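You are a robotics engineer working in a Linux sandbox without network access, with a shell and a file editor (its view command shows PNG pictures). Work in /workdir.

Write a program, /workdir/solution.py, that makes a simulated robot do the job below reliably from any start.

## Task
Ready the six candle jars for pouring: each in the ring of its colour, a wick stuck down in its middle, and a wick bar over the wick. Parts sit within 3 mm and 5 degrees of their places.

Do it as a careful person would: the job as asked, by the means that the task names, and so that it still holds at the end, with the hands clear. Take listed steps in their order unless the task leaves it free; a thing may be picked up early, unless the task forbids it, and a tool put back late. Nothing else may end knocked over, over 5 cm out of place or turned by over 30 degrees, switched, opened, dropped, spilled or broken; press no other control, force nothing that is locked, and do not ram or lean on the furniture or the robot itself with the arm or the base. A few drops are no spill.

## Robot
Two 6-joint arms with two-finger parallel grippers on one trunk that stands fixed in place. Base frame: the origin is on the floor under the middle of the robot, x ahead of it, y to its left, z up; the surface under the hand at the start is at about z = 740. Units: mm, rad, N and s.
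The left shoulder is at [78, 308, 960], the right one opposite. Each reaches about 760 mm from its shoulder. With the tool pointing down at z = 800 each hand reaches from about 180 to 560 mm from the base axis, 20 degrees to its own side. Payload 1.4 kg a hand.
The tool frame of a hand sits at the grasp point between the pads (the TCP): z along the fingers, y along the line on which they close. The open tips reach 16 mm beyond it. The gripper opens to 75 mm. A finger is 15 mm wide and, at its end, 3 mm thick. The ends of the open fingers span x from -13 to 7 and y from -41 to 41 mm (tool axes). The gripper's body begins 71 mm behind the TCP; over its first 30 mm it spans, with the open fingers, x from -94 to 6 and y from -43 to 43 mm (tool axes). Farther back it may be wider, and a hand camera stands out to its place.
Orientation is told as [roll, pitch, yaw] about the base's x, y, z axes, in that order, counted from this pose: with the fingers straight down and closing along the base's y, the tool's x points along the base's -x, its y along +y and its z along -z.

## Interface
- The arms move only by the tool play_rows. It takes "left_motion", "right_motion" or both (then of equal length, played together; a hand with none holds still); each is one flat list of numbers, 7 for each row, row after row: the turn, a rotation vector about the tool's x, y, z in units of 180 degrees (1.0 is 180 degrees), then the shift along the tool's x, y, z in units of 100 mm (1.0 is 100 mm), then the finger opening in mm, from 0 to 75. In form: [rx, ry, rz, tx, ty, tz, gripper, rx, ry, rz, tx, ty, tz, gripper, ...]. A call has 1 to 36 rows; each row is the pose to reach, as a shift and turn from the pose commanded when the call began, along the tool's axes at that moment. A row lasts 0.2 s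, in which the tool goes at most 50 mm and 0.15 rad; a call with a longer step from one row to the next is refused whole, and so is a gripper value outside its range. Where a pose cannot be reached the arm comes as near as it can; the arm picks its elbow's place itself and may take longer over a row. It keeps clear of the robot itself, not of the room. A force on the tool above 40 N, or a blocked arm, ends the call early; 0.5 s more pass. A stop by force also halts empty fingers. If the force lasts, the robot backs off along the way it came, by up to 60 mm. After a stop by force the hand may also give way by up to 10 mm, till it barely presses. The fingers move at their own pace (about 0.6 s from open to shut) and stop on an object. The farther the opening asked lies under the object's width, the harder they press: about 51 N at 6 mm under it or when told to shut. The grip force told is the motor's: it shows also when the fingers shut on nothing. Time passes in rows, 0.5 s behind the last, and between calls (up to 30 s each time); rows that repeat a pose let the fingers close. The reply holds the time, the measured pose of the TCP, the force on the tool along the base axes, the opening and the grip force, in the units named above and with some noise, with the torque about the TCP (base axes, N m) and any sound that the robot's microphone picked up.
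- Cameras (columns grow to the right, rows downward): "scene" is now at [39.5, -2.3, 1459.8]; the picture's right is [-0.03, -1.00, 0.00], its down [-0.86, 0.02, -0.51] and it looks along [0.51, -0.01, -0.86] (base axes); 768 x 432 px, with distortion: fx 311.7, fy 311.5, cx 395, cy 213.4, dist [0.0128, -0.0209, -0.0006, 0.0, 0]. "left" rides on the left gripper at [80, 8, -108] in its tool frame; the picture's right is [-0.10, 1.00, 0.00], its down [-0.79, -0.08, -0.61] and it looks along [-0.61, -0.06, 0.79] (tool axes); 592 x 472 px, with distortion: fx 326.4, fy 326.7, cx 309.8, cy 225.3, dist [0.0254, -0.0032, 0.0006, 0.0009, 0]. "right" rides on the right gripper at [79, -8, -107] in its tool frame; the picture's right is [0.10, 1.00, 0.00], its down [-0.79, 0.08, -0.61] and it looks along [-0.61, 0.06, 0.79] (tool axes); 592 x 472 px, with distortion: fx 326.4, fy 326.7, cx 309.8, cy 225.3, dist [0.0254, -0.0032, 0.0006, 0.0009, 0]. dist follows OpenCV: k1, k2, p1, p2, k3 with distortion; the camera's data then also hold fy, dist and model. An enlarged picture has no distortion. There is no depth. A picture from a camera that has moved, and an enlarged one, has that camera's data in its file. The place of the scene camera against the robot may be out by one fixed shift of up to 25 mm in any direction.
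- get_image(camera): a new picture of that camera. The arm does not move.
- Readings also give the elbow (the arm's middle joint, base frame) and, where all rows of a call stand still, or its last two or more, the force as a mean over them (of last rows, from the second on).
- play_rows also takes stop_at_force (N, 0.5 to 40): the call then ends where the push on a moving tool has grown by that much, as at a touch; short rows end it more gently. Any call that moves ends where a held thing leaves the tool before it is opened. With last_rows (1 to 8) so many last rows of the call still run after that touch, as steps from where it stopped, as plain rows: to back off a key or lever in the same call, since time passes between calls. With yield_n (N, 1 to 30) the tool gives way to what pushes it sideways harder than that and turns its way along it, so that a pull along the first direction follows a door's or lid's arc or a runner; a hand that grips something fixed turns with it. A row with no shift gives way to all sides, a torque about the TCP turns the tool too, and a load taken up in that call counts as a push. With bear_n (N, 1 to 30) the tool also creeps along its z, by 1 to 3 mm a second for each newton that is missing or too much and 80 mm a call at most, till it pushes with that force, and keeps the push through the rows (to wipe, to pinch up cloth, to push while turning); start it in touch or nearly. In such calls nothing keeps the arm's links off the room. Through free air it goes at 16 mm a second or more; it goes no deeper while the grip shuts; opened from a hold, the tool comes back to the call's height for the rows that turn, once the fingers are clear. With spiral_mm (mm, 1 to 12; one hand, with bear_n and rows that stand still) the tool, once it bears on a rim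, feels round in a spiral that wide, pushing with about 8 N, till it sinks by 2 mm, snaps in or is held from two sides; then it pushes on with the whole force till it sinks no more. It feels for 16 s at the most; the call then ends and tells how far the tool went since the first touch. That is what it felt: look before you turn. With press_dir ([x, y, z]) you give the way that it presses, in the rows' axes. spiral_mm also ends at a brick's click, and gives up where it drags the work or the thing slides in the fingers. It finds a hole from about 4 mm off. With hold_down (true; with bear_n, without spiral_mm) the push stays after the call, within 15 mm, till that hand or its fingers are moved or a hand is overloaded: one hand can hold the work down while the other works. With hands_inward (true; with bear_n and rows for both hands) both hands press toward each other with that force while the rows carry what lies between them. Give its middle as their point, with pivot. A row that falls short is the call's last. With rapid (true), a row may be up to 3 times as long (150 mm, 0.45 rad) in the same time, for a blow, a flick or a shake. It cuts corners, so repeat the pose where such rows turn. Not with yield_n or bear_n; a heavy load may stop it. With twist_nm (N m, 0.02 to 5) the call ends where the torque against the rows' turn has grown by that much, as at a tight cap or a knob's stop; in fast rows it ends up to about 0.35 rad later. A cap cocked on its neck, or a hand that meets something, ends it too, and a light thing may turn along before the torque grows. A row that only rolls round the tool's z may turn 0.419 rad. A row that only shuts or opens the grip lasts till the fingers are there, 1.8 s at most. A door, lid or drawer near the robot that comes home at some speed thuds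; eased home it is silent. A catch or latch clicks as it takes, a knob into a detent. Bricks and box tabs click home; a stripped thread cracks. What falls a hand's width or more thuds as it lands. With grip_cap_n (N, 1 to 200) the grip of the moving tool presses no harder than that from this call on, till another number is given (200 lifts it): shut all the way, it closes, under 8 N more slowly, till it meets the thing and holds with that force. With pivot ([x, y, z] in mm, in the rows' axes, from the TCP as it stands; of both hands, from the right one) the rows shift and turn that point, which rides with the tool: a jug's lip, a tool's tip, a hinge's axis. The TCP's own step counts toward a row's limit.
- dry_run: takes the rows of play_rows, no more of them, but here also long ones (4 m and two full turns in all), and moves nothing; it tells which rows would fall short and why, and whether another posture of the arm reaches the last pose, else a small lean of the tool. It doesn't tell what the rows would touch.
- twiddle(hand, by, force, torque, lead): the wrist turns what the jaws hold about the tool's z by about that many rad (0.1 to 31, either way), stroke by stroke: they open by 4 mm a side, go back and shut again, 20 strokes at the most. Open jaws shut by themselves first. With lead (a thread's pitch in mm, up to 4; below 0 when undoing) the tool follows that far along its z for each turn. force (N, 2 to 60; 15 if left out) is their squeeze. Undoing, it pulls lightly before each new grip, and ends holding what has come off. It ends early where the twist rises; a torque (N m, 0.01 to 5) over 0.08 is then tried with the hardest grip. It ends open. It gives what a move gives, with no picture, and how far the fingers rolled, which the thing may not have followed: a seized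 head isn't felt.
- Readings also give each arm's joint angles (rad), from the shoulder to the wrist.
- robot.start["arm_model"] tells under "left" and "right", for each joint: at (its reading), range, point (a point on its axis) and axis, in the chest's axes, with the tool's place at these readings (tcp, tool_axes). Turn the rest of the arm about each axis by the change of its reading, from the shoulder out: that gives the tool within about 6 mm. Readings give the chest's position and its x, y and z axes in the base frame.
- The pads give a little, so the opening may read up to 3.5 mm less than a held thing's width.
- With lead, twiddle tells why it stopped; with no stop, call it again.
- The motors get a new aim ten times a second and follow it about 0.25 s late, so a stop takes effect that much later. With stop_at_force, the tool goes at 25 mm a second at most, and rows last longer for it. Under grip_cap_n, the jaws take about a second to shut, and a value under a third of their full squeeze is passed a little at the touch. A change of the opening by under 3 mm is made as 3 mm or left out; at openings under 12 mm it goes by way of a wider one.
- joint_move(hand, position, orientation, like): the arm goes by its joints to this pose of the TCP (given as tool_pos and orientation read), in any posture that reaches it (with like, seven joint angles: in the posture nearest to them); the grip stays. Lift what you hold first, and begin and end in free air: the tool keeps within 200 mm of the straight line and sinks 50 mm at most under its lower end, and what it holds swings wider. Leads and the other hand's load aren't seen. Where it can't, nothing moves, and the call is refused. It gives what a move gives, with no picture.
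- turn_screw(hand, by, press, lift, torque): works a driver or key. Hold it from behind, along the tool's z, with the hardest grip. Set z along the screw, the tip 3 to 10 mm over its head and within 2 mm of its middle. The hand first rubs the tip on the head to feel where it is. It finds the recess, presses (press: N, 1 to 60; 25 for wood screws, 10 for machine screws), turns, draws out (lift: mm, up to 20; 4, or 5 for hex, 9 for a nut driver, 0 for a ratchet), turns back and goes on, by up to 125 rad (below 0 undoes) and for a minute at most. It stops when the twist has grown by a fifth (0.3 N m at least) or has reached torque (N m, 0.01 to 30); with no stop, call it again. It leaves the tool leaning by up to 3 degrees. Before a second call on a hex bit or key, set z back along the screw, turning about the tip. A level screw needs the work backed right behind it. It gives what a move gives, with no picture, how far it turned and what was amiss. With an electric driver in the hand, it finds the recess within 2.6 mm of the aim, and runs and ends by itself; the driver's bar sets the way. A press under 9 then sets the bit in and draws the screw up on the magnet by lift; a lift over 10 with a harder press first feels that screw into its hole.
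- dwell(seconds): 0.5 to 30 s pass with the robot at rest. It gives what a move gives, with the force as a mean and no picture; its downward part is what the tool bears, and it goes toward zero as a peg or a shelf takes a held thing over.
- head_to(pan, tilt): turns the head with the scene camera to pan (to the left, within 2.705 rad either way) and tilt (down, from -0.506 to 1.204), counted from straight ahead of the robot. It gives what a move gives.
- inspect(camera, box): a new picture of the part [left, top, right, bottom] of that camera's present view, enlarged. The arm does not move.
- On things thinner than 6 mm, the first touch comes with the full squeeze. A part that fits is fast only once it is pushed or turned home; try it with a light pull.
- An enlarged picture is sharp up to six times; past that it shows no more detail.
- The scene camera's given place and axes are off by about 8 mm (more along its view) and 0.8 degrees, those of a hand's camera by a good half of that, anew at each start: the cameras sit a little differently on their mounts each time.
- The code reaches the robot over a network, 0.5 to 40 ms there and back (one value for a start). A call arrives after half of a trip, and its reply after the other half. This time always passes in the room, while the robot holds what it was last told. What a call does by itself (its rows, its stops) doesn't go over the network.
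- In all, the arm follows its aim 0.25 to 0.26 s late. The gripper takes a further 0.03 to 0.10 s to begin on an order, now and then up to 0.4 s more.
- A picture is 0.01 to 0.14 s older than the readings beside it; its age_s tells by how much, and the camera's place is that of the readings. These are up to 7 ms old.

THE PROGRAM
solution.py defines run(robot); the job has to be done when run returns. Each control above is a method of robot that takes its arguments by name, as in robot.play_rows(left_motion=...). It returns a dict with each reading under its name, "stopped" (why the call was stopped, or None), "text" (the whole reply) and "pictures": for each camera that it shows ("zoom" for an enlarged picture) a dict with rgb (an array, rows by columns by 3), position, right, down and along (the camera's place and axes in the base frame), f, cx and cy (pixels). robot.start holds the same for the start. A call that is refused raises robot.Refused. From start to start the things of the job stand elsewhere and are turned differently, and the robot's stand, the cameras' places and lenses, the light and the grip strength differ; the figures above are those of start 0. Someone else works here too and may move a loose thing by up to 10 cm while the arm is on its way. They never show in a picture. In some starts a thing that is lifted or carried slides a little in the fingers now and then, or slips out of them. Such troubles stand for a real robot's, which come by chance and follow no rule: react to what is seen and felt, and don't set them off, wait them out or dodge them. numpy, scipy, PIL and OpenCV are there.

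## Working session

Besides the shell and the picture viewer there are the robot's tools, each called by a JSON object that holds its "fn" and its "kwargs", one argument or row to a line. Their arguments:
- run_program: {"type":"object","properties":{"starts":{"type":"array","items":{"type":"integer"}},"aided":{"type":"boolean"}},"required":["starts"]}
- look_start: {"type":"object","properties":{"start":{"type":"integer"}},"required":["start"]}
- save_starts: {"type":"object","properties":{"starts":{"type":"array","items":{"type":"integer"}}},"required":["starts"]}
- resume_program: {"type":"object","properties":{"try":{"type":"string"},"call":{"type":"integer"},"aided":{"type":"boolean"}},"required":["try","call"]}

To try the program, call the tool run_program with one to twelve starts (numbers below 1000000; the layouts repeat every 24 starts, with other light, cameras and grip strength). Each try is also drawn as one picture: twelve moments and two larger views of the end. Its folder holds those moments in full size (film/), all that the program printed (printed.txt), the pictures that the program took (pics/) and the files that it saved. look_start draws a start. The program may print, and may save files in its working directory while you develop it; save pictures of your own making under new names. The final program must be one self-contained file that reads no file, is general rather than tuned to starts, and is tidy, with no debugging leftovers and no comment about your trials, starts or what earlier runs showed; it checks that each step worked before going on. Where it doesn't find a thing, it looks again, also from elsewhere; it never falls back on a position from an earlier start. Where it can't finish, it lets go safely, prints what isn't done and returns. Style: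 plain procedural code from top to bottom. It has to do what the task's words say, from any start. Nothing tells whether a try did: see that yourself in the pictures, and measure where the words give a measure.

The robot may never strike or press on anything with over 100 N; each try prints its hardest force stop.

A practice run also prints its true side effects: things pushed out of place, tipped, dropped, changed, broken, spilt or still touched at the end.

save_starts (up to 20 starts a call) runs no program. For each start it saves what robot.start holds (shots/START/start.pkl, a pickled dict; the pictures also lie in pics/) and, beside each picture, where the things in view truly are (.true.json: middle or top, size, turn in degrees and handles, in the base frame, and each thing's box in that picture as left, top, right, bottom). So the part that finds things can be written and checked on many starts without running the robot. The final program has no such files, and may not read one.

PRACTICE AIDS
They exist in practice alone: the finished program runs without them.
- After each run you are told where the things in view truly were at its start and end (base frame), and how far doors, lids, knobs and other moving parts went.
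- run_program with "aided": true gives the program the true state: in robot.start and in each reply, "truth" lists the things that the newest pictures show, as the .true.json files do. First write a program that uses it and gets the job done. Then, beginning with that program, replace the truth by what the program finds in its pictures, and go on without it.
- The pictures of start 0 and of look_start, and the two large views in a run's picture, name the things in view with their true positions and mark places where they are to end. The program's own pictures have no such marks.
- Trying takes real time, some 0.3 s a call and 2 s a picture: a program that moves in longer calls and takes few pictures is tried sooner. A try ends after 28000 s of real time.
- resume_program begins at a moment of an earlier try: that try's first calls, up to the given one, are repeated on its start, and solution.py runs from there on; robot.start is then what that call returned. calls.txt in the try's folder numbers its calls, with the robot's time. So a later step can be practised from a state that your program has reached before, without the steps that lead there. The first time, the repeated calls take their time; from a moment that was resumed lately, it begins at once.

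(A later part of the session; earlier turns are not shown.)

```bash
cd /workdir; ls runs/004_start0 runs/004_start0/*/; head -c 1500 runs/004_start0/printed.txt; cat runs/004_start0/calls.txt; grep -n -A16 "^poster" runs/004_start0/printed.txt | cut -c1-400
```

```text
runs/004_start0:
calls.txt
film
film.png
pics
printed.txt
solution.py

runs/004_start0/film/:
00_0s.png
01_0s.png
02_0s.png
03_0s.png
04_0s.png
05_0s.png
06_0s.png
07_0s.png
08_0s.png
09_0s.png
10_0s.png
11_0s.png

runs/004_start0/pics/:
000_left.json
000_left.png
000_right.json
000_right.png
000_scene.json
000_scene.png
001_zoom.json
001_zoom.png
002_zoom.json
002_zoom.png
003_zoom.json
003_zoom.png
004_zoom.json
004_zoom.png
005_zoom.json
005_zoom.png
006_zoom.json
006_zoom.png
007_zoom.json
007_zoom.png
008_zoom.json
008_zoom.png
009_zoom.json
009_zoom.png
['Refused', 'start']
dict_keys(['stopped', 'text', 'time_s', 'left_tool_pos', 'left_orientation', 'left_wrist_force', 'left_wrist_torque', 'left_width', 'left_grasp_force', 'left_joint angles', 'left_elbow', 'right_tool_pos', 'right_orientation', 'right_wrist_force', 'right_wrist_torque', 'right_width', 'right_grasp_force', 'right_joint angles', 'right_elbow', 'chest position', 'chest axes', 'head pan, tilt', 'truth', 'pictures', 'arm_model'])
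[{'name': 'candle jar', 'centre': [517.0, 211.0, 770.0], 'size': [56.0, 55.0, 60.0], 'yaw': -45.0, 'tilt': 0, 'foot_top_z': [740.0, 800.0]}, {'name': 'tabbed wick', 'centre': [377.0, -306.0, 789.0], 'size': [20.0, 20.0, 88.0], 'yaw': -108.0, 'tilt': 0, 'foot_top_z': [745.0, 833.0]}, {'name': 'wick bar', 'centre': [559.0, -293.0, 747.0], 'size': [76.0, 17.0, 14.0], 'yaw': 13.0, 'tilt': 0, 'foot_top_z': [740.0, 754.0]}, {'name': 'candle jar', 'centre': [303.0, -108.0, 770.0], 'size': [56.0, 55.0, 60.0], 'yaw': 122.0, 'tilt': 0, 'foot_top_z': [740.0, 800.0]}, {'name': 'tabbed wick', 'centre': [359.0, -363.0, 789.0], 'size': [20.0, 20.0, 88.0], 'yaw': -108.0, 'tilt': 0, 'foot_top_z': [745.0, 833.0]}, {'name': 'wick bar', 'centre': [562.0, -372.0, 747.0], 'size': [76.0, 17.0, 14.0], 'yaw': 5.0, 'tilt': 0, 'foot_top_z': [740.0, 754.0]}, {'name': 'candle jar', 'centre': [685.0, 166.0, 770.0], 'size': [56.0, 55.0, 60.0], 'yaw': -120.0, 'tilt': 0, 'foot_top_z': [740.0, 800.0]}, {'name': 'tabbed wick', 'centre': [340.0, -420.0, 789.0], 'size': [21 0.1 s inspect
2 0.1 s inspect
3 0.1 s inspect
4 0.2 s inspect
5 0.2 s inspect
6 0.3 s inspect
7 0.3 s inspect
8 0.4 s inspect
9 0.4 s inspect
4:poster 3.35 times; it has an f, cx and cy of its own dict_keys(['stopped', 'text', '3.35 times; it has an f, cx and cy of its own', 'truth', 'pictures'])
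5-{'position': array([  39.5,   -2.3, 1459.8]), 'right': array([-0.0268, -0.9996,  0.    ]), 'down': array([-0.8599,  0.0231, -0.51  ]), 'along': array([ 0.5098, -0.0137, -0.8602]), 'f': 1044.9, 'cx': 292.0, 'cy': 680.7, 'age_s': 0.041, 'rgb': (435, 768, 3)}
6-[{'name': 'candle jar', 'centre': [517.0, 211.0, 770.0], 'size': [56.0, 55.0, 60.0], 'yaw': -45.0, 'tilt': 0, 'foot_top_z': [740.0, 800.0]}, {'name': 'tabbed wick', 'centre': [377.0, -306.0, 789.0], 'size': [20.0, 20.0, 88.0], 'yaw': -108.0, 'tilt': 0, 'foot_top_z': [745.0, 833.0]}, {'name': 'wick bar', 'centre': [559.0, -293.0, 747.0], 'size': [76.0, 17.0, 14.0], 'yaw': 13.0, 'tilt': 0, 'foot_t
7-p1 7.27 times; it has an f, cx and cy of its own dict_keys(['stopped', 'text', '7.27 times; it has an f, cx and cy of its own', 'truth', 'pictures'])
8-{'position': array([  39.5,   -2.3, 1459.8]), 'right': array([-0.0268, -0.9996,  0.    ]), 'down': array([-0.8599,  0.023 , -0.51  ]), 'along': array([ 0.5098, -0.0137, -0.8602]), 'f': 2266.9, 'cx': 474.5, 'cy': 1367.0, 'age_s': 0.024, 'rgb': (435, 768, 3)}
9-[{'name': 'candle jar', 'centre': [517.0, 211.0, 770.0], 'size': [56.0, 55.0, 60.0], 'yaw': -45.0, 'tilt': 0, 'foot_top_z': [740.0, 800.0]}, {'name': 'tabbed wick', 'centre': [377.0, -306.0, 789.0], 'size': [20.0, 20.0, 88.0], 'yaw': -108.0, 'tilt': 0, 'foot_top_z': [745.0, 833.0]}, {'name': 'wick bar', 'centre': [559.0, -293.0, 747.0], 'size': [76.0, 17.0, 14.0], 'yaw': 13.0, 'tilt': 0, 'foot_t
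10-p2 7.26 times; it has an f, cx and cy of its own dict_keys(['stopped', 'text', '7.26 times; it has an f, cx and cy of its own', 'truth', 'pictures'])
11-{'position': array([  39.5,   -2.3, 1459.8]), 'right': array([-0.0268, -0.9996,  0.    ]), 'down': array([-0.8599,  0.023 , -0.51  ]), 'along': array([ 0.5098, -0.0137, -0.8602]), 'f': 2263.4, 'cx': -105.2, 'cy': 1401.7, 'age_s': 0.031, 'rgb': (435, 768, 3)}
12-[{'name': 'candle jar', 'centre': [517.0, 211.0, 770.0], 'size': [56.0, 55.0, 60.0], 'yaw': -45.0, 'tilt': 0, 'foot_top_z': [740.0, 800.0]}, {'name': 'tabbed wick', 'centre': [377.0, -306.0, 789.0], 'size': [20.0, 20.0, 88.0], 'yaw': -108.0, 'tilt': 0, 'foot_top_z': [745.0, 833.0]}, {'name': 'wick bar', 'centre': [559.0, -293.0, 747.0], 'size': [76.0, 17.0, 14.0], 'yaw': 13.0, 'tilt': 0, 'foot_
13-p3 7.27 times; it has an f, cx and cy of its own dict_keys(['stopped', 'text', '7.27 times; it has an f, cx and cy of its own', 'truth', 'pictures'])
14-{'position': array([  39.5,   -2.3, 1459.8]), 'right': array([-0.0268, -0.9996,  0.    ]), 'down': array([-0.8599,  0.023 , -0.51  ]), 'along': array([ 0.5098, -0.0137, -0.8602]), 'f': 2266.9, 'cx': 474.8, 'cy': 968.7, 'age_s': 0.047, 'rgb': (435, 768, 3)}
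15-[{'name': 'candle jar', 'centre': [517.0, 211.0, 770.0], 'size': [56.0, 55.0, 60.0], 'yaw': -45.0, 'tilt': 0, 'foot_top_z': [740.0, 800.0]}, {'name': 'tabbed wick', 'centre': [377.0, -306.0, 789.0], 'size': [20.0, 20.0, 88.0], 'yaw': -108.0, 'tilt': 0, 'foot_top_z': [745.0, 833.0]}, {'name': 'wick bar', 'centre': [559.0, -293.0, 747.0], 'size': [76.0, 17.0, 14.0], 'yaw': 13.0, 'tilt': 0, 'foot_
16-p4 7.27 times; it has an f, cx and cy of its own dict_keys(['stopped', 'text', '7.27 times; it has an f, cx and cy of its own', 'truth', 'pictures'])
17-{'position': array([  39.5,   -2.3, 1459.8]), 'right': array([-0.0268, -0.9996,  0.    ]), 'down': array([-0.8599,  0.023 , -0.51  ]), 'along': array([ 0.5098, -0.0137, -0.8602]), 'f': 2266.9, 'cx': -106.3, 'cy': 1004.2, 'age_s': 0.03, 'rgb': (435, 768, 3)}
18-[{'name': 'candle jar', 'centre': [517.0, 211.0, 770.0], 'size': [56.0, 55.0, 60.0], 'yaw': -45.0, 'tilt': 0, 'foot_top_z': [740.0, 800.0]}, {'name': 'tabbed wick', 'centre': [377.0, -306.0, 789.0], 'size': [20.0, 20.0, 88.0], 'yaw': -108.0, 'tilt': 0, 'foot_top_z': [745.0, 833.0]}, {'name': 'wick bar', 'centre': [559.0, -293.0, 747.0], 'size': [76.0, 17.0, 14.0], 'yaw': 13.0, 'tilt': 0, 'foot_
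19-board 5.44 times; it has an f, cx and cy of its own dict_keys(['stopped', 'text', '5.44 times; it has an f, cx and cy of its own', 'truth', 'pictures'])
20-{'position': array([  39.5,   -2.3, 1459.8]), 'right': array([-0.0268, -0.9996,  0.    ]), 'down': array([-0.8599,  0.023 , -0.51  ]), 'along': array([ 0.5098, -0.0137, -0.8602]), 'f': 1694.9, 'cx': 180.4, 'cy': 344.7, 'age_s': 0.047, 'rgb': (435, 768, 3)}
```

```bash
cd /workdir; cat > mont.py <<'EOF'
import sys, cv2, numpy as np, os
def mont(files,out,cols=2,w=None,label=True):
    ims=[]
    for f in files:
        im=cv2.imread(f) if isinstance(f,str) else f
        if w: im=cv2.resize(im,(w,int(im.shape[0]*w/im.shape[1])),interpolation=cv2.INTER_AREA if w<im.shape[1] else cv2.INTER_CUBIC)
        if label and isinstance(f,str): cv2.putText(im,os.path.basename(f)[:-4],(4,14),0,0.5,(255,0,0),1)
        ims.append(im)
    H=max(i.shape[0] for i in ims);W=max(i.shape[1] for i in ims)
    rows=(len(ims)+cols-1)//cols
    o=np.zeros((rows*H,cols*W,3),np.uint8)
    for k,i in enumerate(ims):
        o[k//cols*H:k//cols*H+i.shape[0],k%cols*W:k%cols*W+i.shape[1]]=i
    cv2.imwrite(out,o)
if __name__=='__main__':
    mont(sys.argv[4:],sys.argv[1],int(sys.argv[2]),int(sys.argv[3]) or None)
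EOF
python3 mont.py v/a.png 2 0 runs/004_start0/pics/00[2-9]_zoom.png
```

```text
(no output)
```

View /workdir/v/a.png

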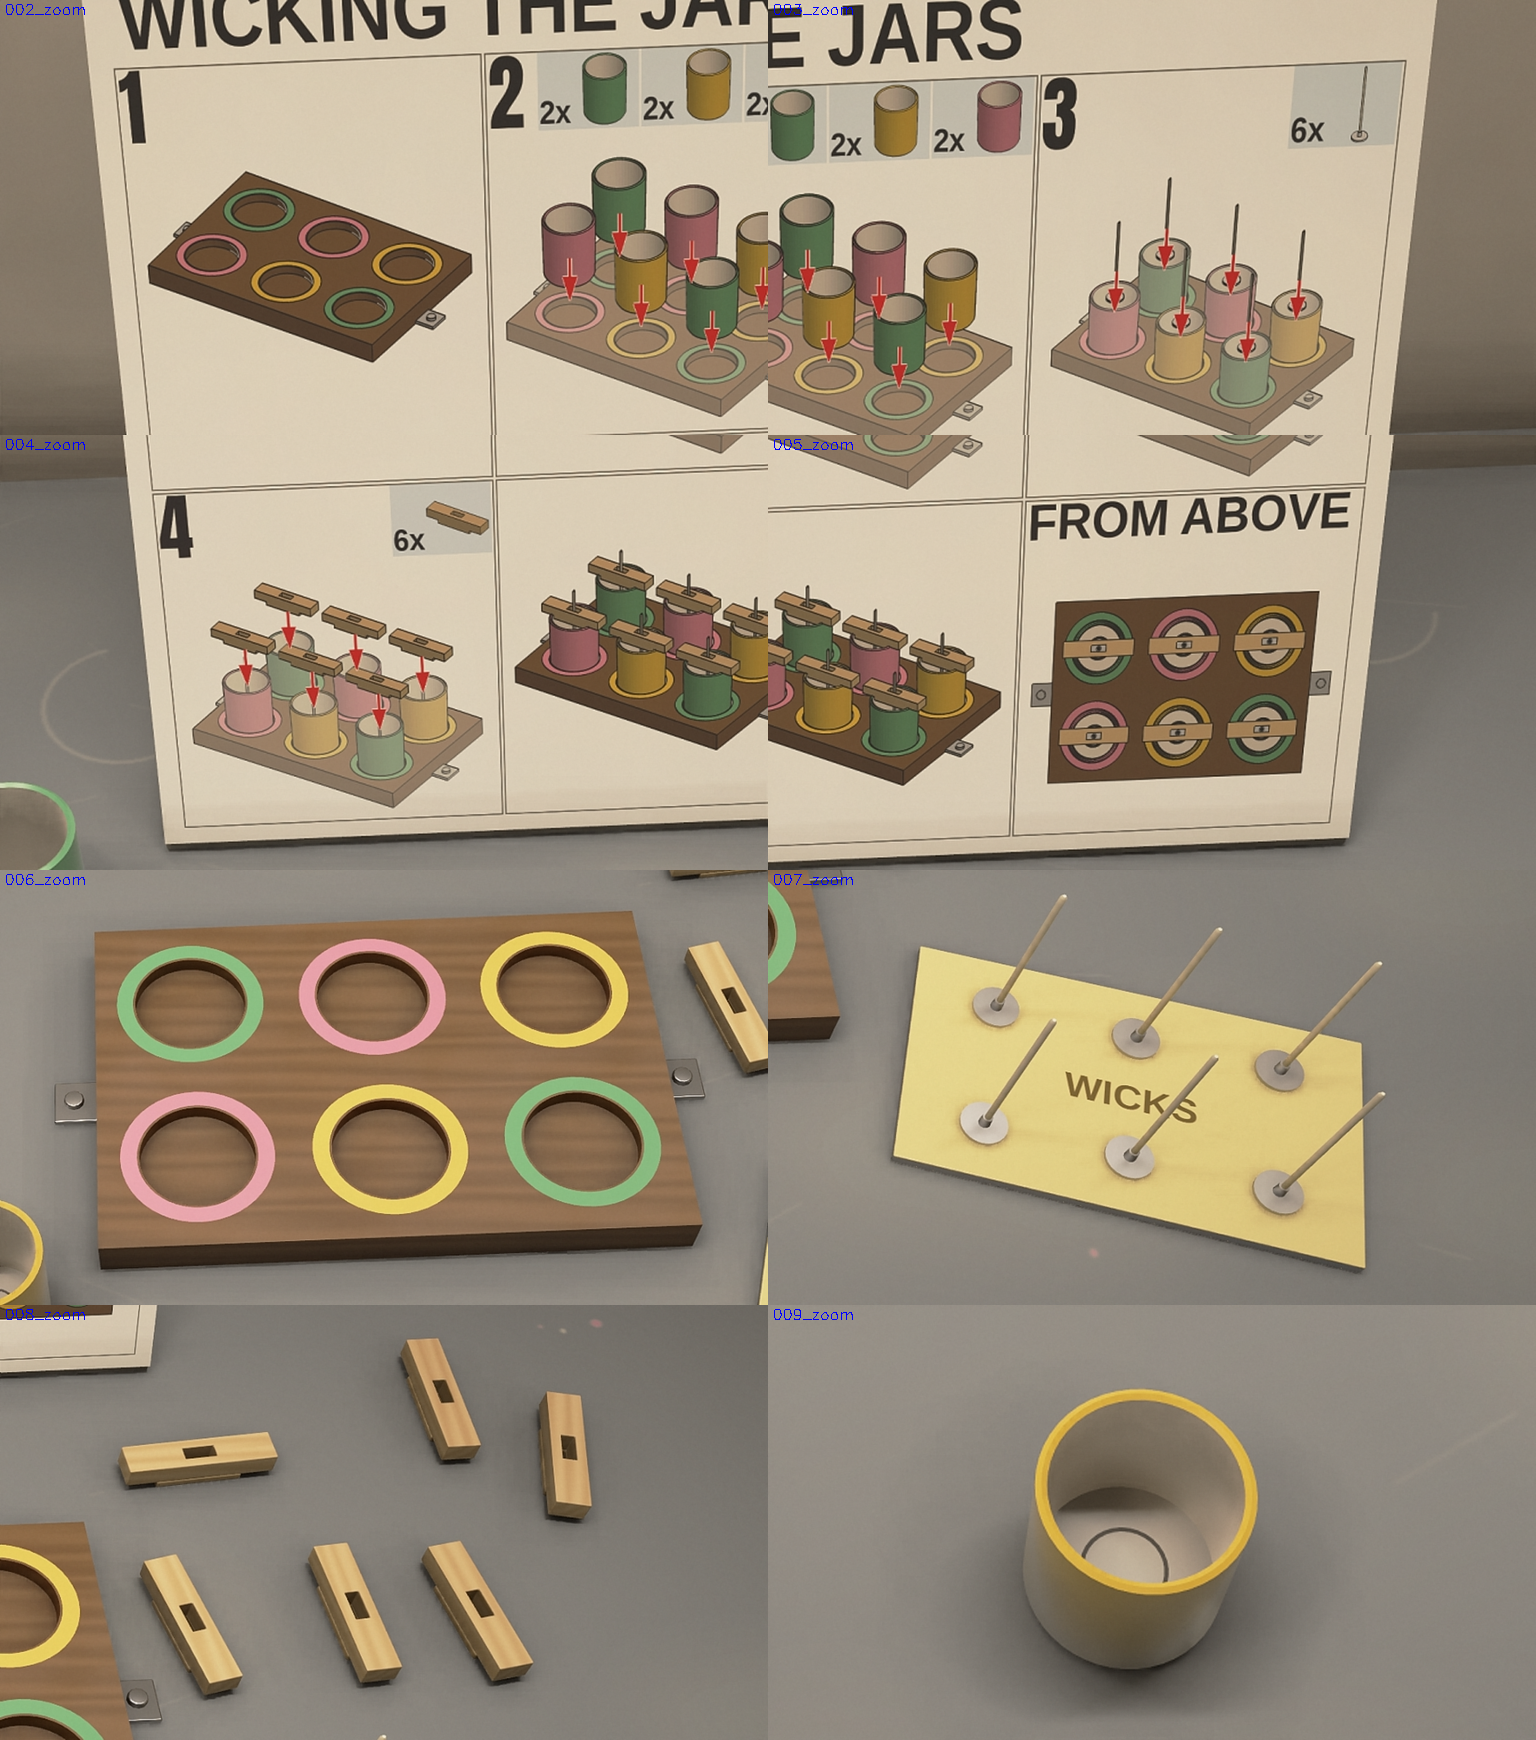

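View /workdir/runs/004_start0/film.png

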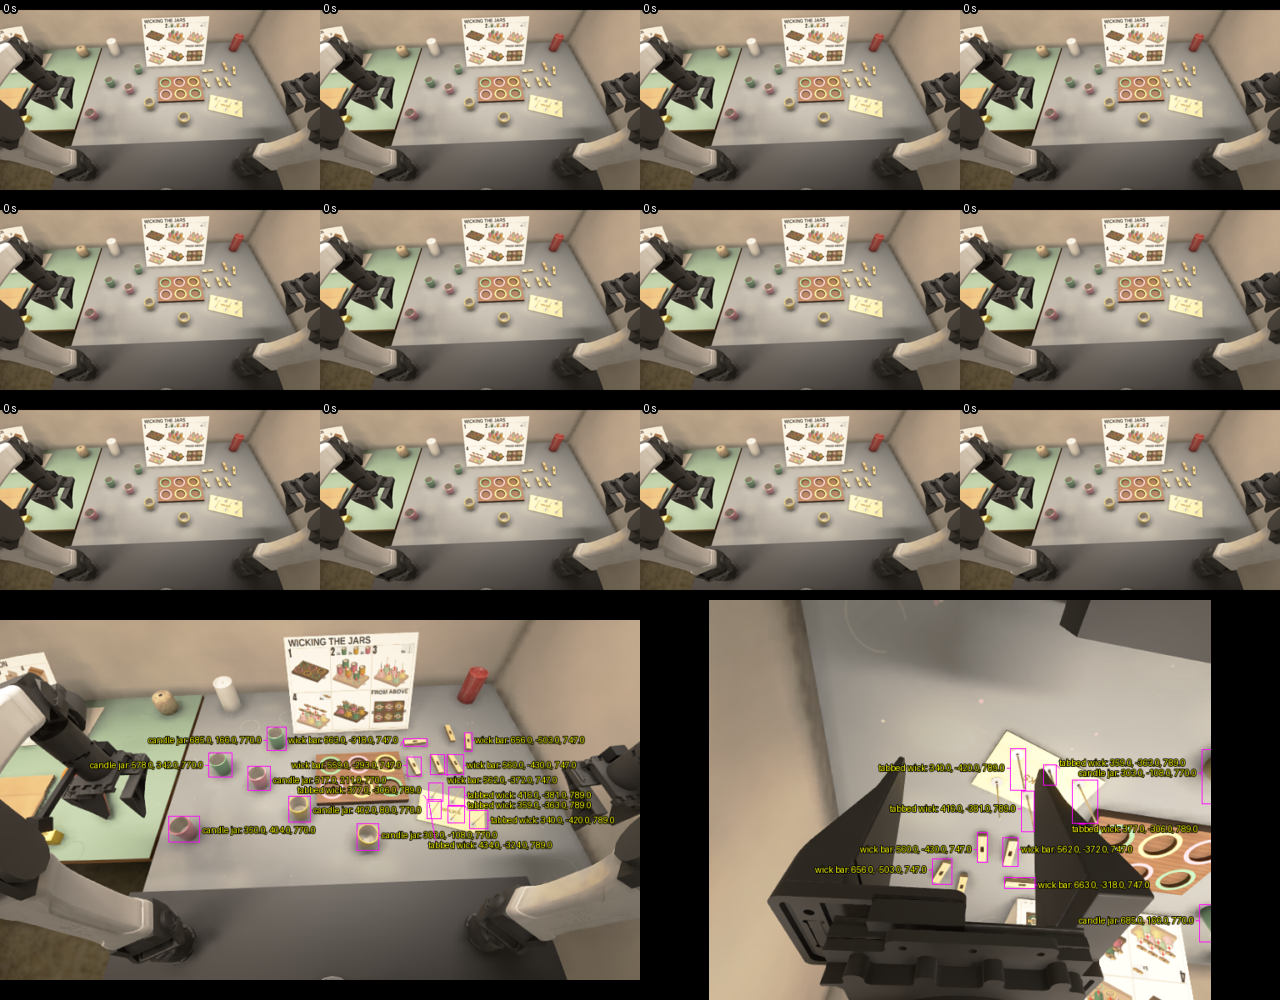

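```bash
cd /workdir; cat > tools.py <<'EOF'
import json, pickle, numpy as np, cv2
def load(path):
    p=json.load(open(path+'.json'))
    for k in ('position','right','down','along','dist'):
        if k in p: p[k]=np.array(p[k],float)
    p['rgb']=cv2.imread(path+'.png')[:,:,::-1].copy()
    return p
def Rc(p): return np.array([p['right'],p['down'],p['along']]).T
def K(p): return np.array([[p['f'],0,p['cx']],[0,p.get('fy',p['f']),p['cy']],[0,0,1]])
def rays(p,uv):
    uv=np.array(uv,float).reshape(-1,1,2)
    n=cv2.undistortPoints(uv,K(p),p.get('dist')).reshape(-1,2)
    return np.c_[n,np.ones(len(n))]@Rc(p).T
def onz(p,uv,z):
    d=rays(p,uv); return p['position']+d*((z-p['position'][2])/d[:,2])[:,None]
def proj(p,X):
    X=(np.array(X,float).reshape(-1,3)-p['position'])@Rc(p)
    return cv2.projectPoints(X,np.zeros(3),np.zeros(3),K(p),p.get('dist'))[0].reshape(-1,2)
def ortho(p,x0,x1,y0,y1,z,s):
    xs=np.arange(x1,x0,-1/s); ys=np.arange(y1,y0,-1/s)
    Y,X=np.meshgrid(ys,xs)
    uv=proj(p,np.c_[X.ravel(),Y.ravel(),np.full(X.size,z)]).reshape(X.shape+(2,)).astype(np.float32)
    return cv2.remap(p['rgb'],uv[...,0],uv[...,1],cv2.INTER_CUBIC)
EOF
python3 -c "
from tools import *
np.set_printoptions(precision=1,suppress=True)
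p=load('runs/004_start0/pics/006_zoom')
for z in (756,760,764):
  c=onz(p,[(95,62),(632,41),(702,355),(100,379)],z); print(z,c, np.linalg.norm(np.roll(c,1,0)-c,axis=1))
print(onz(p,[(100,399),(695,375)],740))
hsv=cv2.cvtColor(p['rgb'],cv2.COLOR_RGB2HSV)
m=(hsv[...,2]>165).astype(np.uint8)
cs,h=cv2.findContours(m,cv2.RETR_CCOMP,cv2.CHAIN_APPROX_NONE)
for c in cs:
  if len(c)>200:
    P=onz(p,c.reshape(-1,2),760)[:,:2]
    s=np.linalg.lstsq(np.c_[2*P,np.ones(len(P))],(P**2).sum(1),rcond=None)[0]
    r=np.sqrt(s[2]+s[0]**2+s[1]**2); print(s[:2],2*r,np.std(np.linalg.norm(P-s[:2],axis=1)))
"
python3 -c "
from tools import *
from mont import mont
ims=[]
for s in range(24):
  p=pickle.load(open(f'shots/{s}/start.pkl','rb'))['pictures']['scene']
  im=ortho(p,150,900,-650,650,758,0.3)[:,:,::-1].copy()
  for x in range(200,900,100): cv2.line(im,(0,int((900-x)*.3)),(8,int((900-x)*.3)),(0,0,255))
  for sy in (300,-300): cv2.circle(im,(int((650-sy)*.3),int((900-60)*.3)),int(530*.3),(255,0,0))
  cv2.putText(im,str(s),(10,20),0,.6,(0,0,255),2)
  ims.append(im)
mont(ims,'v/a.png',4)
"
```

```text
756 [[ 633.8   27.5  756. ]
 [ 640.7 -262.4  756. ]
 [ 444.1 -264.1  756. ]
 [ 438.6   25.3  756. ]] [195.2 290.  196.6 289.5]
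760 [[ 630.5   27.3  760. ]
 [ 637.3 -261.   760. ]
 [ 441.8 -262.7  760. ]
 [ 436.4   25.2  760. ]] [194.1 288.4 195.5 287.9]
764 [[ 627.1   27.2  764. ]
 [ 633.9 -259.5  764. ]
 [ 439.5 -261.2  764. ]
 [ 434.1   25.   764. ]] [193.  286.7 194.3 286.2]
[[ 436.6   26.   740. ]
 [ 442.2 -264.6  740. ]]
[437.1  77.8] 48.78265782489905 3.003303072969336
[488.1 -22.5] 75.75176946354703 0.21892783921866754
[488.1 -22.6] 59.402876191140685 0.21076152229776735
[ 490.  -117.3] 75.98832286706295 0.24310279229536375
[ 490.  -117.3] 59.693405933824906 0.20357228041880568
[ 491.9 -212.6] 75.60904161846639 0.23821536719390604
[ 492.  -212.6] 60.62860262630571 0.21611627742622358
[582.1 -21.7] 74.94660685382578 0.25727716237247844
[582.2 -21.8] 60.087794033303815 0.21258970947238143
[ 576.5 -300.6] 53.84685027630579 10.716799853402978
[ 584.3 -116.4] 75.88338888183381 0.270920106769336
[ 584.3 -116.4] 59.56768517790628 0.2377112515157271
[ 586.4 -211.6] 76.12022435144581 0.2717159573583879
[ 586.4 -211.7] 59.88725317901446 0.2511626095673306
```

View /workdir/v/a.png

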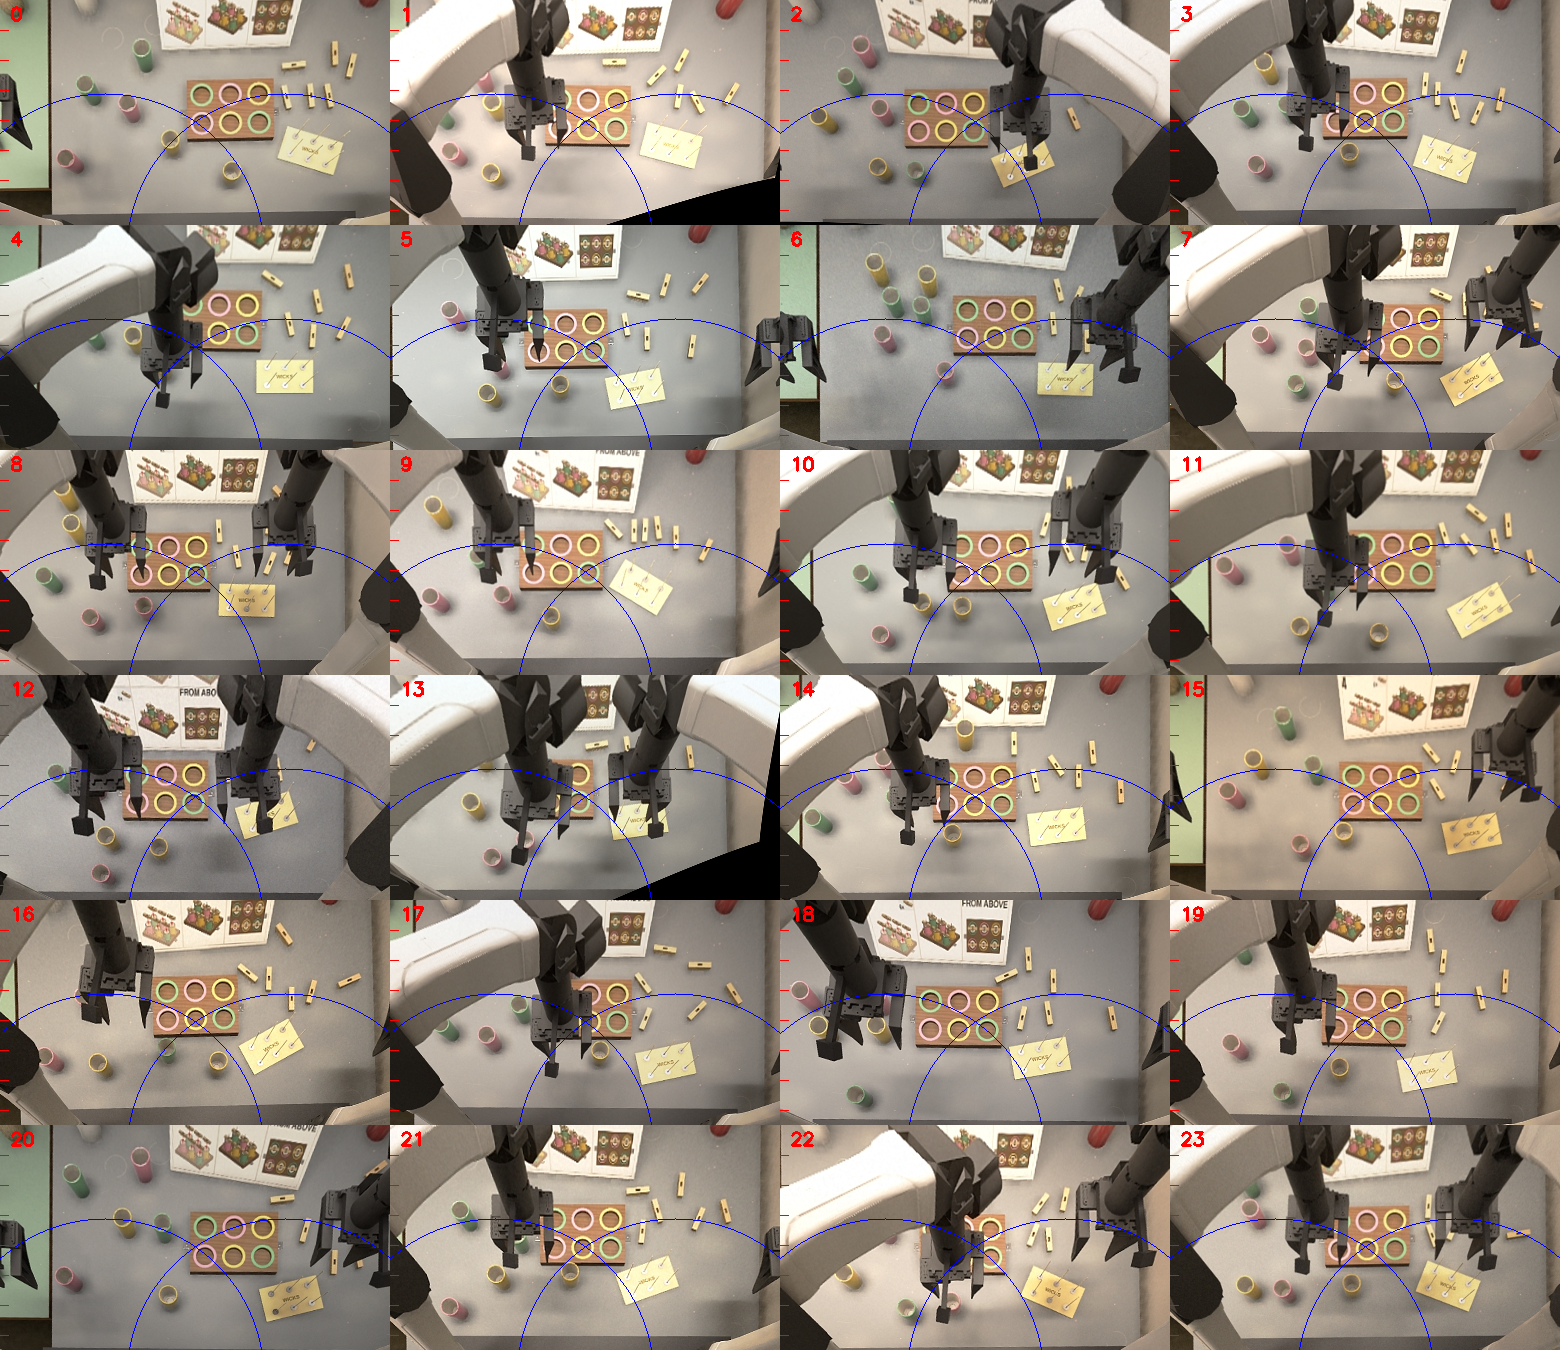

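```bash
cd /workdir; cat > solution.py <<'EOF'
import numpy as np, cv2, pickle, time
from scipy.spatial.transform import Rotation as Rot
R0=np.diag([-1.,1,-1])
def rd(r,h): return np.array(r[h+'_tool_pos']), Rot.from_euler('xyz',r[h+'_orientation']).as_matrix()@R0
def run(robot):
    np.set_printoptions(precision=2,suppress=True)
    r=robot.joint_move(hand='left',position=[400,200,950],orientation=[0,0,0]); print(r['text'],r.keys())
    r=robot.joint_move(hand='right',position=[350,-150,950],orientation=[0,-0.6,1.2]); print(r['text'])
    r=robot.get_image(camera='right'); print(r['text'],r.keys())
    r=robot.get_image(camera='scene')
    r=robot.dry_run(left_motion=[0,0,0,-2.0,0,0,75]); print(r['text'],r.keys())
    t=time.time()
    for d in [10,1,1,1,1,1,1,-1,-1,-1,-1,-1,-1,-1,-1,-10]:
        r=robot.play_rows(left_motion=[0,0,0,0,d/100,0,75]); print(d,r['time_s'],r['left_tool_pos'],r['left_orientation'],r['left_joint angles'],r['left_wrist_force'])
    print(r['text'],r.keys(),time.time()-t)
    for d in [10,1,1,1,1,1,1,-1,-1,-1,-1,-1,-1,-1,-1,-10]:
        r=robot.play_rows(left_motion=[0,0,0,0,0,d/100,75]); print(d,r['time_s'],r['left_tool_pos'],r['left_orientation'],r['left_joint angles'],r['left_wrist_force'])
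    for d in [10,1,1,1,1,1,1,-1,-1,-1,-1,-1,-1,-1,-1,-10]:
        r=robot.play_rows(left_motion=[0,0,0,d/100,0,0,75]); print(d,r['time_s'],r['left_tool_pos'],r['left_orientation'],r['left_joint angles'],r['left_wrist_force'])
    r=robot.dwell(seconds=2); print(r['text'])
    r=robot.head_to(pan=0,tilt=1.0); print(r['text'],r.keys())
EOF
```

```text
(no output)
```

{"fn": "run_program", "kwargs": {
  "starts": [0]
}}

```text
start 0: the program ran to its end; ended at 42 s after 55 calls; force stops 0; side effects: none; picture: runs/005_start0/film.png
truly, at the start (base frame, mm): candle jar middle [517.0, 211.0, 770.0], turned -45.0 degrees; tabbed wick middle [377.0, -306.0, 789.0], turned -108.0 degrees; wick bar middle [559.0, -293.0, 747.0], turned 13.0 degrees; candle jar middle [303.0, -108.0, 770.0], turned 122.0 degrees; tabbed wick middle [359.0, -363.0, 789.0], turned -108.0 degrees; wick bar middle [562.0, -372.0, 747.0], turned 5.0 degrees; candle jar middle [685.0, 166.0, 770.0], turned -120.0 degrees; tabbed wick middle [340.0, -420.0, 789.0], turned -108.0 degrees; wick bar middle [663.0, -318.0, 747.0], turned -85.0 degrees; candle jar middle [578.0, 342.0, 770.0], turned -28.0 degrees; tabbed wick middle [434.0, -324.0, 789.0], turned -108.0 degrees; wick bar middle [560.0, -430.0, 747.0], turned 10.0 degrees; candle jar middle [350.0, 404.0, 770.0], turned -88.0 degrees; tabbed wick middle [416.0, -381.0, 789.0], turned -108.0 degrees; wick bar middle [656.0, -503.0, 747.0], turned -13.0 degrees; candle jar middle [402.0, 80.0, 770.0], turned 150.0 degrees
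truly, at the end (base frame, mm): candle jar middle [517.0, 211.0, 770.0], turned -45.0 degrees; tabbed wick middle [377.0, -306.0, 789.0], turned -108.0 degrees; candle jar middle [303.0, -108.0, 770.0], turned 122.0 degrees; tabbed wick middle [359.0, -363.0, 789.0], turned -108.0 degrees; wick bar middle [562.0, -372.0, 747.0], turned 5.0 degrees; candle jar middle [685.0, 166.0, 770.0], turned -120.0 degrees; tabbed wick middle [340.0, -420.0, 789.0], turned -108.0 degrees; wick bar middle [663.0, -318.0, 747.0], turned -85.0 degrees; candle jar middle [578.0, 342.0, 770.0], turned -28.0 degrees; tabbed wick middle [434.0, -324.0, 789.0], turned -108.0 degrees; wick bar middle [560.0, -430.0, 747.0], turned 10.0 degrees; candle jar middle [350.0, 404.0, 770.0], turned -88.0 degrees; tabbed wick middle [416.0, -381.0, 789.0], turned -108.0 degrees; candle jar middle [402.0, 80.0, 770.0], turned 150.0 degrees; tabbed wick middle [397.0, -438.0, 789.0], turned -108.0 degrees; wick plate middle [387.0, -372.0, 742.0], turned -108.0 degrees
.265, 0.445, 0.0, 1.393, 1.306, 1.569, 0.264] [2.3, 0.2, -0.4]
-1 36.0 [387.7, 198.7, 951.2] [-0.002, 0.003, -0.002] [0.265, 0.445, 0.0, 1.393, 1.306, 1.569, 0.264] [-3.3, 0.4, -2.1]
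-1 36.7 [389.2, 198.4, 952.4] [-0.004, -0.003, -0.002] [0.265, 0.445, 0.0, 1.388, 1.306, 1.569, 0.264] [-3.6, 1.9, -1.5]
-1 37.4 [391.4, 198.1, 954.2] [-0.005, -0.009, -0.002] [0.265, 0.449, 0.0, 1.375, 1.309, 1.569, 0.264] [-4.7, 0.8, -1.6]
-10 38.2 [400.9, 196.9, 952.5] [-0.004, -0.007, 0.001] [0.262, 0.49, 0.0, 1.319, 1.325, 1.569, 0.262] [-7.5, 2.0, -2.7]
time_s: 40.7
left_tool_pos: [401.1, 196.9, 952.7]
left_orientation: [-0.005, -0.007, 0.001]
left_wrist_force: [-5.3, 1.4, -2.6]
left_mean force: [-5.04, 0.86, -1.77]
left_wrist_torque: [0.01, -0.01, 0.05]
left_width: 75.0
left_grasp_force: 0.0
left_joint angles: [0.262, 0.49, 0.0, 1.319, 1.325, 1.569, 0.262]
left_elbow: [199.0, 263.0, 1193.0]
right_tool_pos: [350.6, -150.9, 948.4]
right_orientation: [0.004, -0.592, 1.199]
right_wrist_force: [2.1, 0.2, 0.8]
right_mean force: [2.47, 0.32, 0.48]
right_wrist_torque: [-0.03, -0.02, 0.03]
right_width: 75.0
right_grasp_force: 0.1
right_joint angles: [0.342, -0.04, 0.0, 2.03, 0.74, 1.131, -0.766]
right_elbow: [68.9, -297.1, 1223.9]
chest position: [0.1, 0.0, 960.0]
chest axes: [[1.0, 0.0, 0.0], [0.0, 1.0, 0.0], [0.0, 0.0, 1.0]]
head pan, tilt: [-0.026, 1.035]
time_s: 41.8
left_tool_pos: [401.1, 196.9, 952.7]
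left_orientation: [-0.005, -0.009, 0.001]
left_wrist_force: [-4.7, 0.8, -1.8]
left_wrist_torque: [0.0, -0.03, 0.06]
left_width: 75.0
left_grasp_force: 0.1
left_joint angles: [0.262, 0.49, 0.0, 1.319, 1.325, 1.569, 0.262]
left_elbow: [199.0, 263.0, 1193.0]
right_tool_pos: [350.5, -150.9, 948.3]
right_orientation: [0.004, -0.592, 1.199]
right_wrist_force: [2.6, 0.4, 0.3]
right_wrist_torque: [-0.04, -0.01, 0.05]
right_width: 75.0
right_grasp_force: 0.0
right_joint angles: [0.342, -0.04, 0.0, 2.03, 0.74, 1.131, -0.766]
right_elbow: [68.9, -297.1, 1223.9]
chest position: [0.1, 0.0, 960.0]
chest axes: [[1.0, 0.0, 0.0], [0.0, 1.0, 0.0], [0.0, 0.0, 1.0]]
head pan, tilt: [-0.002, 1.002] dict_keys(['stopped', 'text', 'time_s', 'left_tool_pos', 'left_orientation', 'left_wrist_force', 'left_wrist_torque', 'left_width', 'left_grasp_force', 'left_joint angles', 'left_elbow', 'right_tool_pos', 'right_orientation', 'right_wrist_force', 'right_wrist_torque', 'right_width', 'right_grasp_force', 'right_joint angles', 'right_elbow', 'chest position', 'chest axes', 'head pan, tilt', 'pictures'])
```

```bash
cd /workdir; head -n 125 runs/005_start0/printed.txt | cut -c1-260 | grep -v "^right_\|^chest\|^head"; ls runs/005_start0/pics | head -30; ls runs/005_start0/pics | wc -l
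```

```text
time_s: 1.2
left_tool_pos: [399.6, 199.4, 952.8]
left_orientation: [-0.006, -0.014, -0.007]
left_wrist_force: [-6.6, 1.7, -3.0]
left_wrist_torque: [-0.04, -0.05, -0.1]
left_width: 75.0
left_grasp_force: 0.0
left_joint angles: [0.257, 0.475, 0.0, 1.34, 1.312, 1.569, 0.25]
left_elbow: [196.1, 264.0, 1194.9]
time_s: 2.7
left_tool_pos: [399.4, 199.0, 952.8]
left_orientation: [-0.006, -0.014, -0.009]
left_wrist_force: [-5.0, 1.9, -1.9]
left_wrist_torque: [-0.05, -0.05, -0.05]
left_width: 75.0
left_grasp_force: 0.1
left_joint angles: [0.258, 0.475, 0.0, 1.34, 1.312, 1.567, 0.25]
left_elbow: [196.1, 264.0, 1194.9]
taken dict_keys(['stopped', 'text', 'taken', 'pictures'])
left hand would fall short: row 1 (row 1: joint 4 at its end (1 is at the shoulder); short by 131.0 mm and 0.0 rad; no clear posture reaches the last pose from here; it does with the tool turned by [0.0, -0.524, 0.0] rad about the base axes) dict_keys(['stoppe
10 3.5 [401.6, 206.7, 952.9] [-0.007, -0.016, 0.0] [0.236, 0.475, 0.0, 1.34, 1.311, 1.569, 0.236] [3.3, -2.1, 1.4]
1 4.3 [401.8, 207.4, 952.7] [-0.005, -0.014, -0.001] [0.234, 0.475, 0.0, 1.34, 1.311, 1.569, 0.234] [0.8, -1.5, 1.6]
1 5.0 [402.0, 208.3, 952.7] [-0.005, -0.014, -0.001] [0.232, 0.475, 0.0, 1.34, 1.311, 1.569, 0.232] [1.0, -0.5, 0.8]
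1 5.7 [401.9, 210.1, 952.5] [-0.005, -0.014, -0.001] [0.229, 0.475, 0.0, 1.342, 1.311, 1.569, 0.229] [1.9, -0.2, 0.8]
1 6.5 [402.0, 210.7, 952.5] [-0.005, -0.012, 0.0] [0.227, 0.475, 0.0, 1.342, 1.311, 1.569, 0.227] [1.8, -1.2, 1.7]
1 7.2 [401.8, 212.4, 951.6] [-0.003, -0.01, 0.002] [0.222, 0.475, 0.0, 1.346, 1.311, 1.569, 0.223] [1.9, -1.9, 0.9]
1 7.9 [400.7, 213.1, 950.8] [-0.003, -0.007, 0.0] [0.222, 0.475, 0.0, 1.349, 1.311, 1.569, 0.222] [3.1, -2.1, 1.7]
-1 8.7 [400.5, 213.0, 950.8] [-0.003, -0.005, 0.0] [0.222, 0.475, 0.0, 1.349, 1.311, 1.569, 0.222] [0.5, -1.0, 1.2]
-1 9.4 [400.5, 212.6, 950.8] [-0.003, -0.005, 0.0] [0.222, 0.475, 0.0, 1.349, 1.311, 1.569, 0.222] [-0.2, -0.5, 0.9]
-1 10.1 [400.4, 211.4, 951.0] [-0.003, -0.005, -0.004] [0.225, 0.475, 0.0, 1.349, 1.311, 1.569, 0.223] [1.6, 0.6, 0.5]
-1 10.9 [400.5, 211.6, 950.9] [-0.003, -0.005, -0.002] [0.225, 0.475, 0.0, 1.349, 1.311, 1.569, 0.223] [0.1, -0.2, 0.2]
-1 11.6 [400.3, 211.0, 950.9] [-0.003, -0.005, -0.004] [0.227, 0.475, 0.0, 1.349, 1.311, 1.569, 0.223] [0.0, -0.5, 0.1]
-1 12.3 [400.3, 210.9, 950.9] [-0.003, -0.005, -0.004] [0.227, 0.475, 0.0, 1.349, 1.311, 1.569, 0.223] [-0.2, 1.4, -1.3]
-1 13.1 [400.1, 210.5, 950.8] [-0.003, -0.005, -0.002] [0.229, 0.475, 0.0, 1.349, 1.311, 1.569, 0.227] [-2.5, 2.2, -1.1]
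-1 13.8 [400.0, 210.0, 950.8] [-0.003, -0.005, -0.002] [0.23, 0.475, 0.0, 1.349, 1.311, 1.569, 0.227] [-0.2, 1.7, -0.7]
-10 14.6 [399.2, 199.0, 951.4] [-0.005, -0.009, -0.003] [0.257, 0.48, 0.0, 1.339, 1.314, 1.569, 0.253] [-7.0, 2.6, -2.3]
time_s: 14.6
left_tool_pos: [399.2, 199.0, 951.4]
left_orientation: [-0.005, -0.009, -0.003]
left_wrist_force: [-7.0, 2.6, -2.3]
left_wrist_torque: [-0.03, -0.04, -0.04]
left_width: 75.0
left_grasp_force: 0.1
left_joint angles: [0.257, 0.48, 0.0, 1.339, 1.314, 1.569, 0.253]
left_elbow: [196.9, 264.1, 1194.0]
left joints allow a turn about the tool's z of: [2.443, -1.745]
10 15.3 [401.2, 198.5, 945.6] [-0.007, -0.016, -0.003] [0.257, 0.482, 0.0, 1.36, 1.285, 1.569, 0.253] [0.8, -0.1, 1.2]
1 16.0 [401.4, 198.5, 944.7] [-0.007, -0.014, -0.003] [0.257, 0.483, 0.0, 1.36, 1.283, 1.569, 0.253] [0.0, 0.3, 2.1]
1 16.8 [401.1, 198.6, 944.1] [-0.007, -0.014, -0.003] [0.257, 0.483, 0.0, 1.363, 1.281, 1.569, 0.253] [0.4, 1.3, 0.8]
1 17.5 [401.2, 198.5, 943.1] [-0.005, -0.014, -0.004] [0.257, 0.483, 0.0, 1.365, 1.278, 1.569, 0.253] [0.0, 1.1, 2.0]
1 18.2 [401.3, 198.3, 942.2] [-0.005, -0.014, -0.004] [0.257, 0.483, 0.0, 1.368, 1.274, 1.569, 0.253] [-0.6, 0.6, 1.5]
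1 19.0 [400.6, 198.4, 940.2] [-0.005, -0.012, -0.004] [0.258, 0.483, 0.0, 1.379, 1.267, 1.569, 0.255] [2.0, 0.5, 2.1]
1 19.7 [400.6, 198.4, 939.6] [-0.005, -0.012, -0.004] [0.258, 0.483, 0.0, 1.381, 1.264, 1.569, 0.255] [1.4, -0.8, 1.1]
-1 20.4 [400.6, 198.5, 939.6] [-0.005, -0.012, -0.004] [0.257, 0.483, 0.0, 1.381, 1.265, 1.569, 0.255] [-0.8, 0.5, 0.1]
-1 21.2 [400.4, 198.3, 939.6] [-0.005, -0.01, -0.002] [0.258, 0.483, 0.0, 1.381, 1.265, 1.569, 0.255] [-1.7, 0.8, 0.6]
-1 21.9 [400.3, 198.4, 939.6] [-0.005, -0.01, -0.002] [0.258, 0.483, 0.0, 1.381, 1.265, 1.569, 0.255] [-0.8, 1.3, -0.1]
-1 22.6 [400.1, 198.4, 939.7] [-0.005, -0.01, -0.002] [0.258, 0.483, 0.0, 1.379, 1.267, 1.569, 0.255] [-3.3, 1.0, -0.7]
-1 23.4 [399.3, 198.7, 940.6] [-0.003, -0.007, -0.002] [0.258, 0.483, 0.0, 1.377, 1.274, 1.569, 0.255] [-5.0, 3.3, -1.3]
-1 24.1 [399.5, 198.7, 940.5] [-0.003, -0.007, -0.002] [0.258, 0.485, 0.0, 1.377, 1.272, 1.569, 0.255] [-3.7, 2.2, -2.4]
-1 24.8 [399.3, 198.6, 941.4] [-0.003, -0.007, -0.003] [0.258, 0.485, 0.0, 1.372, 1.278, 1.569, 0.255] [-5.4, 2.2, -2.0]
-1 25.6 [399.4, 198.6, 942.9] [-0.004, -0.005, -0.003] [0.258, 0.485, 0.0, 1.367, 1.285, 1.569, 0.255] [-2.8, 2.1, -0.7]
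-10 26.3 [399.3, 198.6, 952.5] [-0.004, -0.005, -0.003] [0.258, 0.485, 0.0, 1.328, 1.323, 1.569, 0.255] [-3.7, 2.6, -2.1]
10 27.1 [390.4, 199.4, 948.5] [0.002, 0.014, -0.002] [0.262, 0.466, 0.0, 1.375, 1.314, 1.569, 0.26] [8.8, -1.9, 1.9]
1 27.9 [390.1, 199.6, 948.5] [0.002, 0.014, -0.002] [0.262, 0.466, 0.0, 1.375, 1.314, 1.569, 0.26] [3.7, -1.4, 1.6]
1 28.6 [388.4, 199.7, 949.4] [0.002, 0.014, -0.002] [0.262, 0.459, 0.0, 1.384, 1.312, 1.569, 0.26] [5.3, -0.8, 1.2]
1 29.4 [387.8, 198.9, 949.1] [0.002, 0.014, -0.002] [0.264, 0.457, 0.0, 1.386, 1.312, 1.569, 0.262] [6.1, -0.9, 0.4]
1 30.1 [386.2, 199.3, 948.4] [0.002, 0.014, -0.002] [0.264, 0.45, 0.0, 1.398, 1.307, 1.569, 0.262] [8.5, -1.6, 2.2]
1 30.8 [385.2, 199.5, 948.2] [0.002, 0.014, -0.004] [0.265, 0.447, 0.0, 1.405, 1.304, 1.569, 0.262] [5.0, -1.0, 1.8]
1 31.6 [385.1, 198.8, 949.0] [0.0, 0.012, -0.004] [0.267, 0.445, 0.0, 1.405, 1.306, 1.569, 0.264] [5.5, -0.7, 0.7]
-1 32.3 [385.1, 198.9, 948.9] [0.0, 0.012, -0.004] [0.267, 0.445, 0.0, 1.405, 1.306, 1.569, 0.264] [3.7, -0.7, 0.8]
-1 33.0 [385.0, 198.9, 948.9] [0.0, 0.012, -0.004] [0.267, 0.445, 0.0, 1.405, 1.306, 1.569, 0.264] [1.1, -0.2, -0.3]
-1 33.8 [385.0, 198.9, 948.9] [0.0, 0.012, -0.004] [0.267, 0.445, 0.0, 1.405, 1.306, 1.569, 0.264] [-0.1, 1.4, -1.5]
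-1 34.5 [385.4, 199.4, 949.3] [0.0, 0.012, -0.002] [0.265, 0.445, 0.0, 1.403, 1.306, 1.569, 0.264] [-5.3, 1.2, -3.6]
-1 35.2 [387.8, 198.7, 951.2] [-0.002, 0.002, -0.002] [0.265, 0.445, 0.0, 1.393, 1.306, 1.569, 0.264] [2.3, 0.2, -0.4]
-1 36.0 [387.7, 198.7, 951.2] [-0.002, 0.003, -0.002] [0.265, 0.445, 0.0, 1.393, 1.306, 1.569, 0.264] [-3.3, 0.4, -2.1]
-1 36.7 [389.2, 198.4, 952.4] [-0.004, -0.003, -0.002] [0.265, 0.445, 0.0, 1.388, 1.306, 1.569, 0.264] [-3.6, 1.9, -1.5]
-1 37.4 [391.4, 198.1, 954.2] [-0.005, -0.009, -0.002] [0.265, 0.449, 0.0, 1.375, 1.309, 1.569, 0.264] [-4.7, 0.8, -1.6]
-10 38.2 [400.9, 196.9, 952.5] [-0.004, -0.007, 0.001] [0.262, 0.49, 0.0, 1.319, 1.325, 1.569, 0.262] [-7.5, 2.0, -2.7]
time_s: 40.7
left_tool_pos: [401.1, 196.9, 952.7]
left_orientation: [-0.005, -0.007, 0.001]
left_wrist_force: [-5.3, 1.4, -2.6]
left_mean force: [-5.04, 0.86, -1.77]
left_wrist_torque: [0.01, -0.01, 0.05]
left_width: 75.0
left_grasp_force: 0.0
left_joint angles: [0.262, 0.49, 0.0, 1.319, 1.325, 1.569, 0.262]
left_elbow: [199.0, 263.0, 1193.0]
000_left.json
000_left.png
000_right.json
000_right.png
000_scene.json
000_scene.png
003_right.json
003_right.png
004_scene.json
004_scene.png
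10
```

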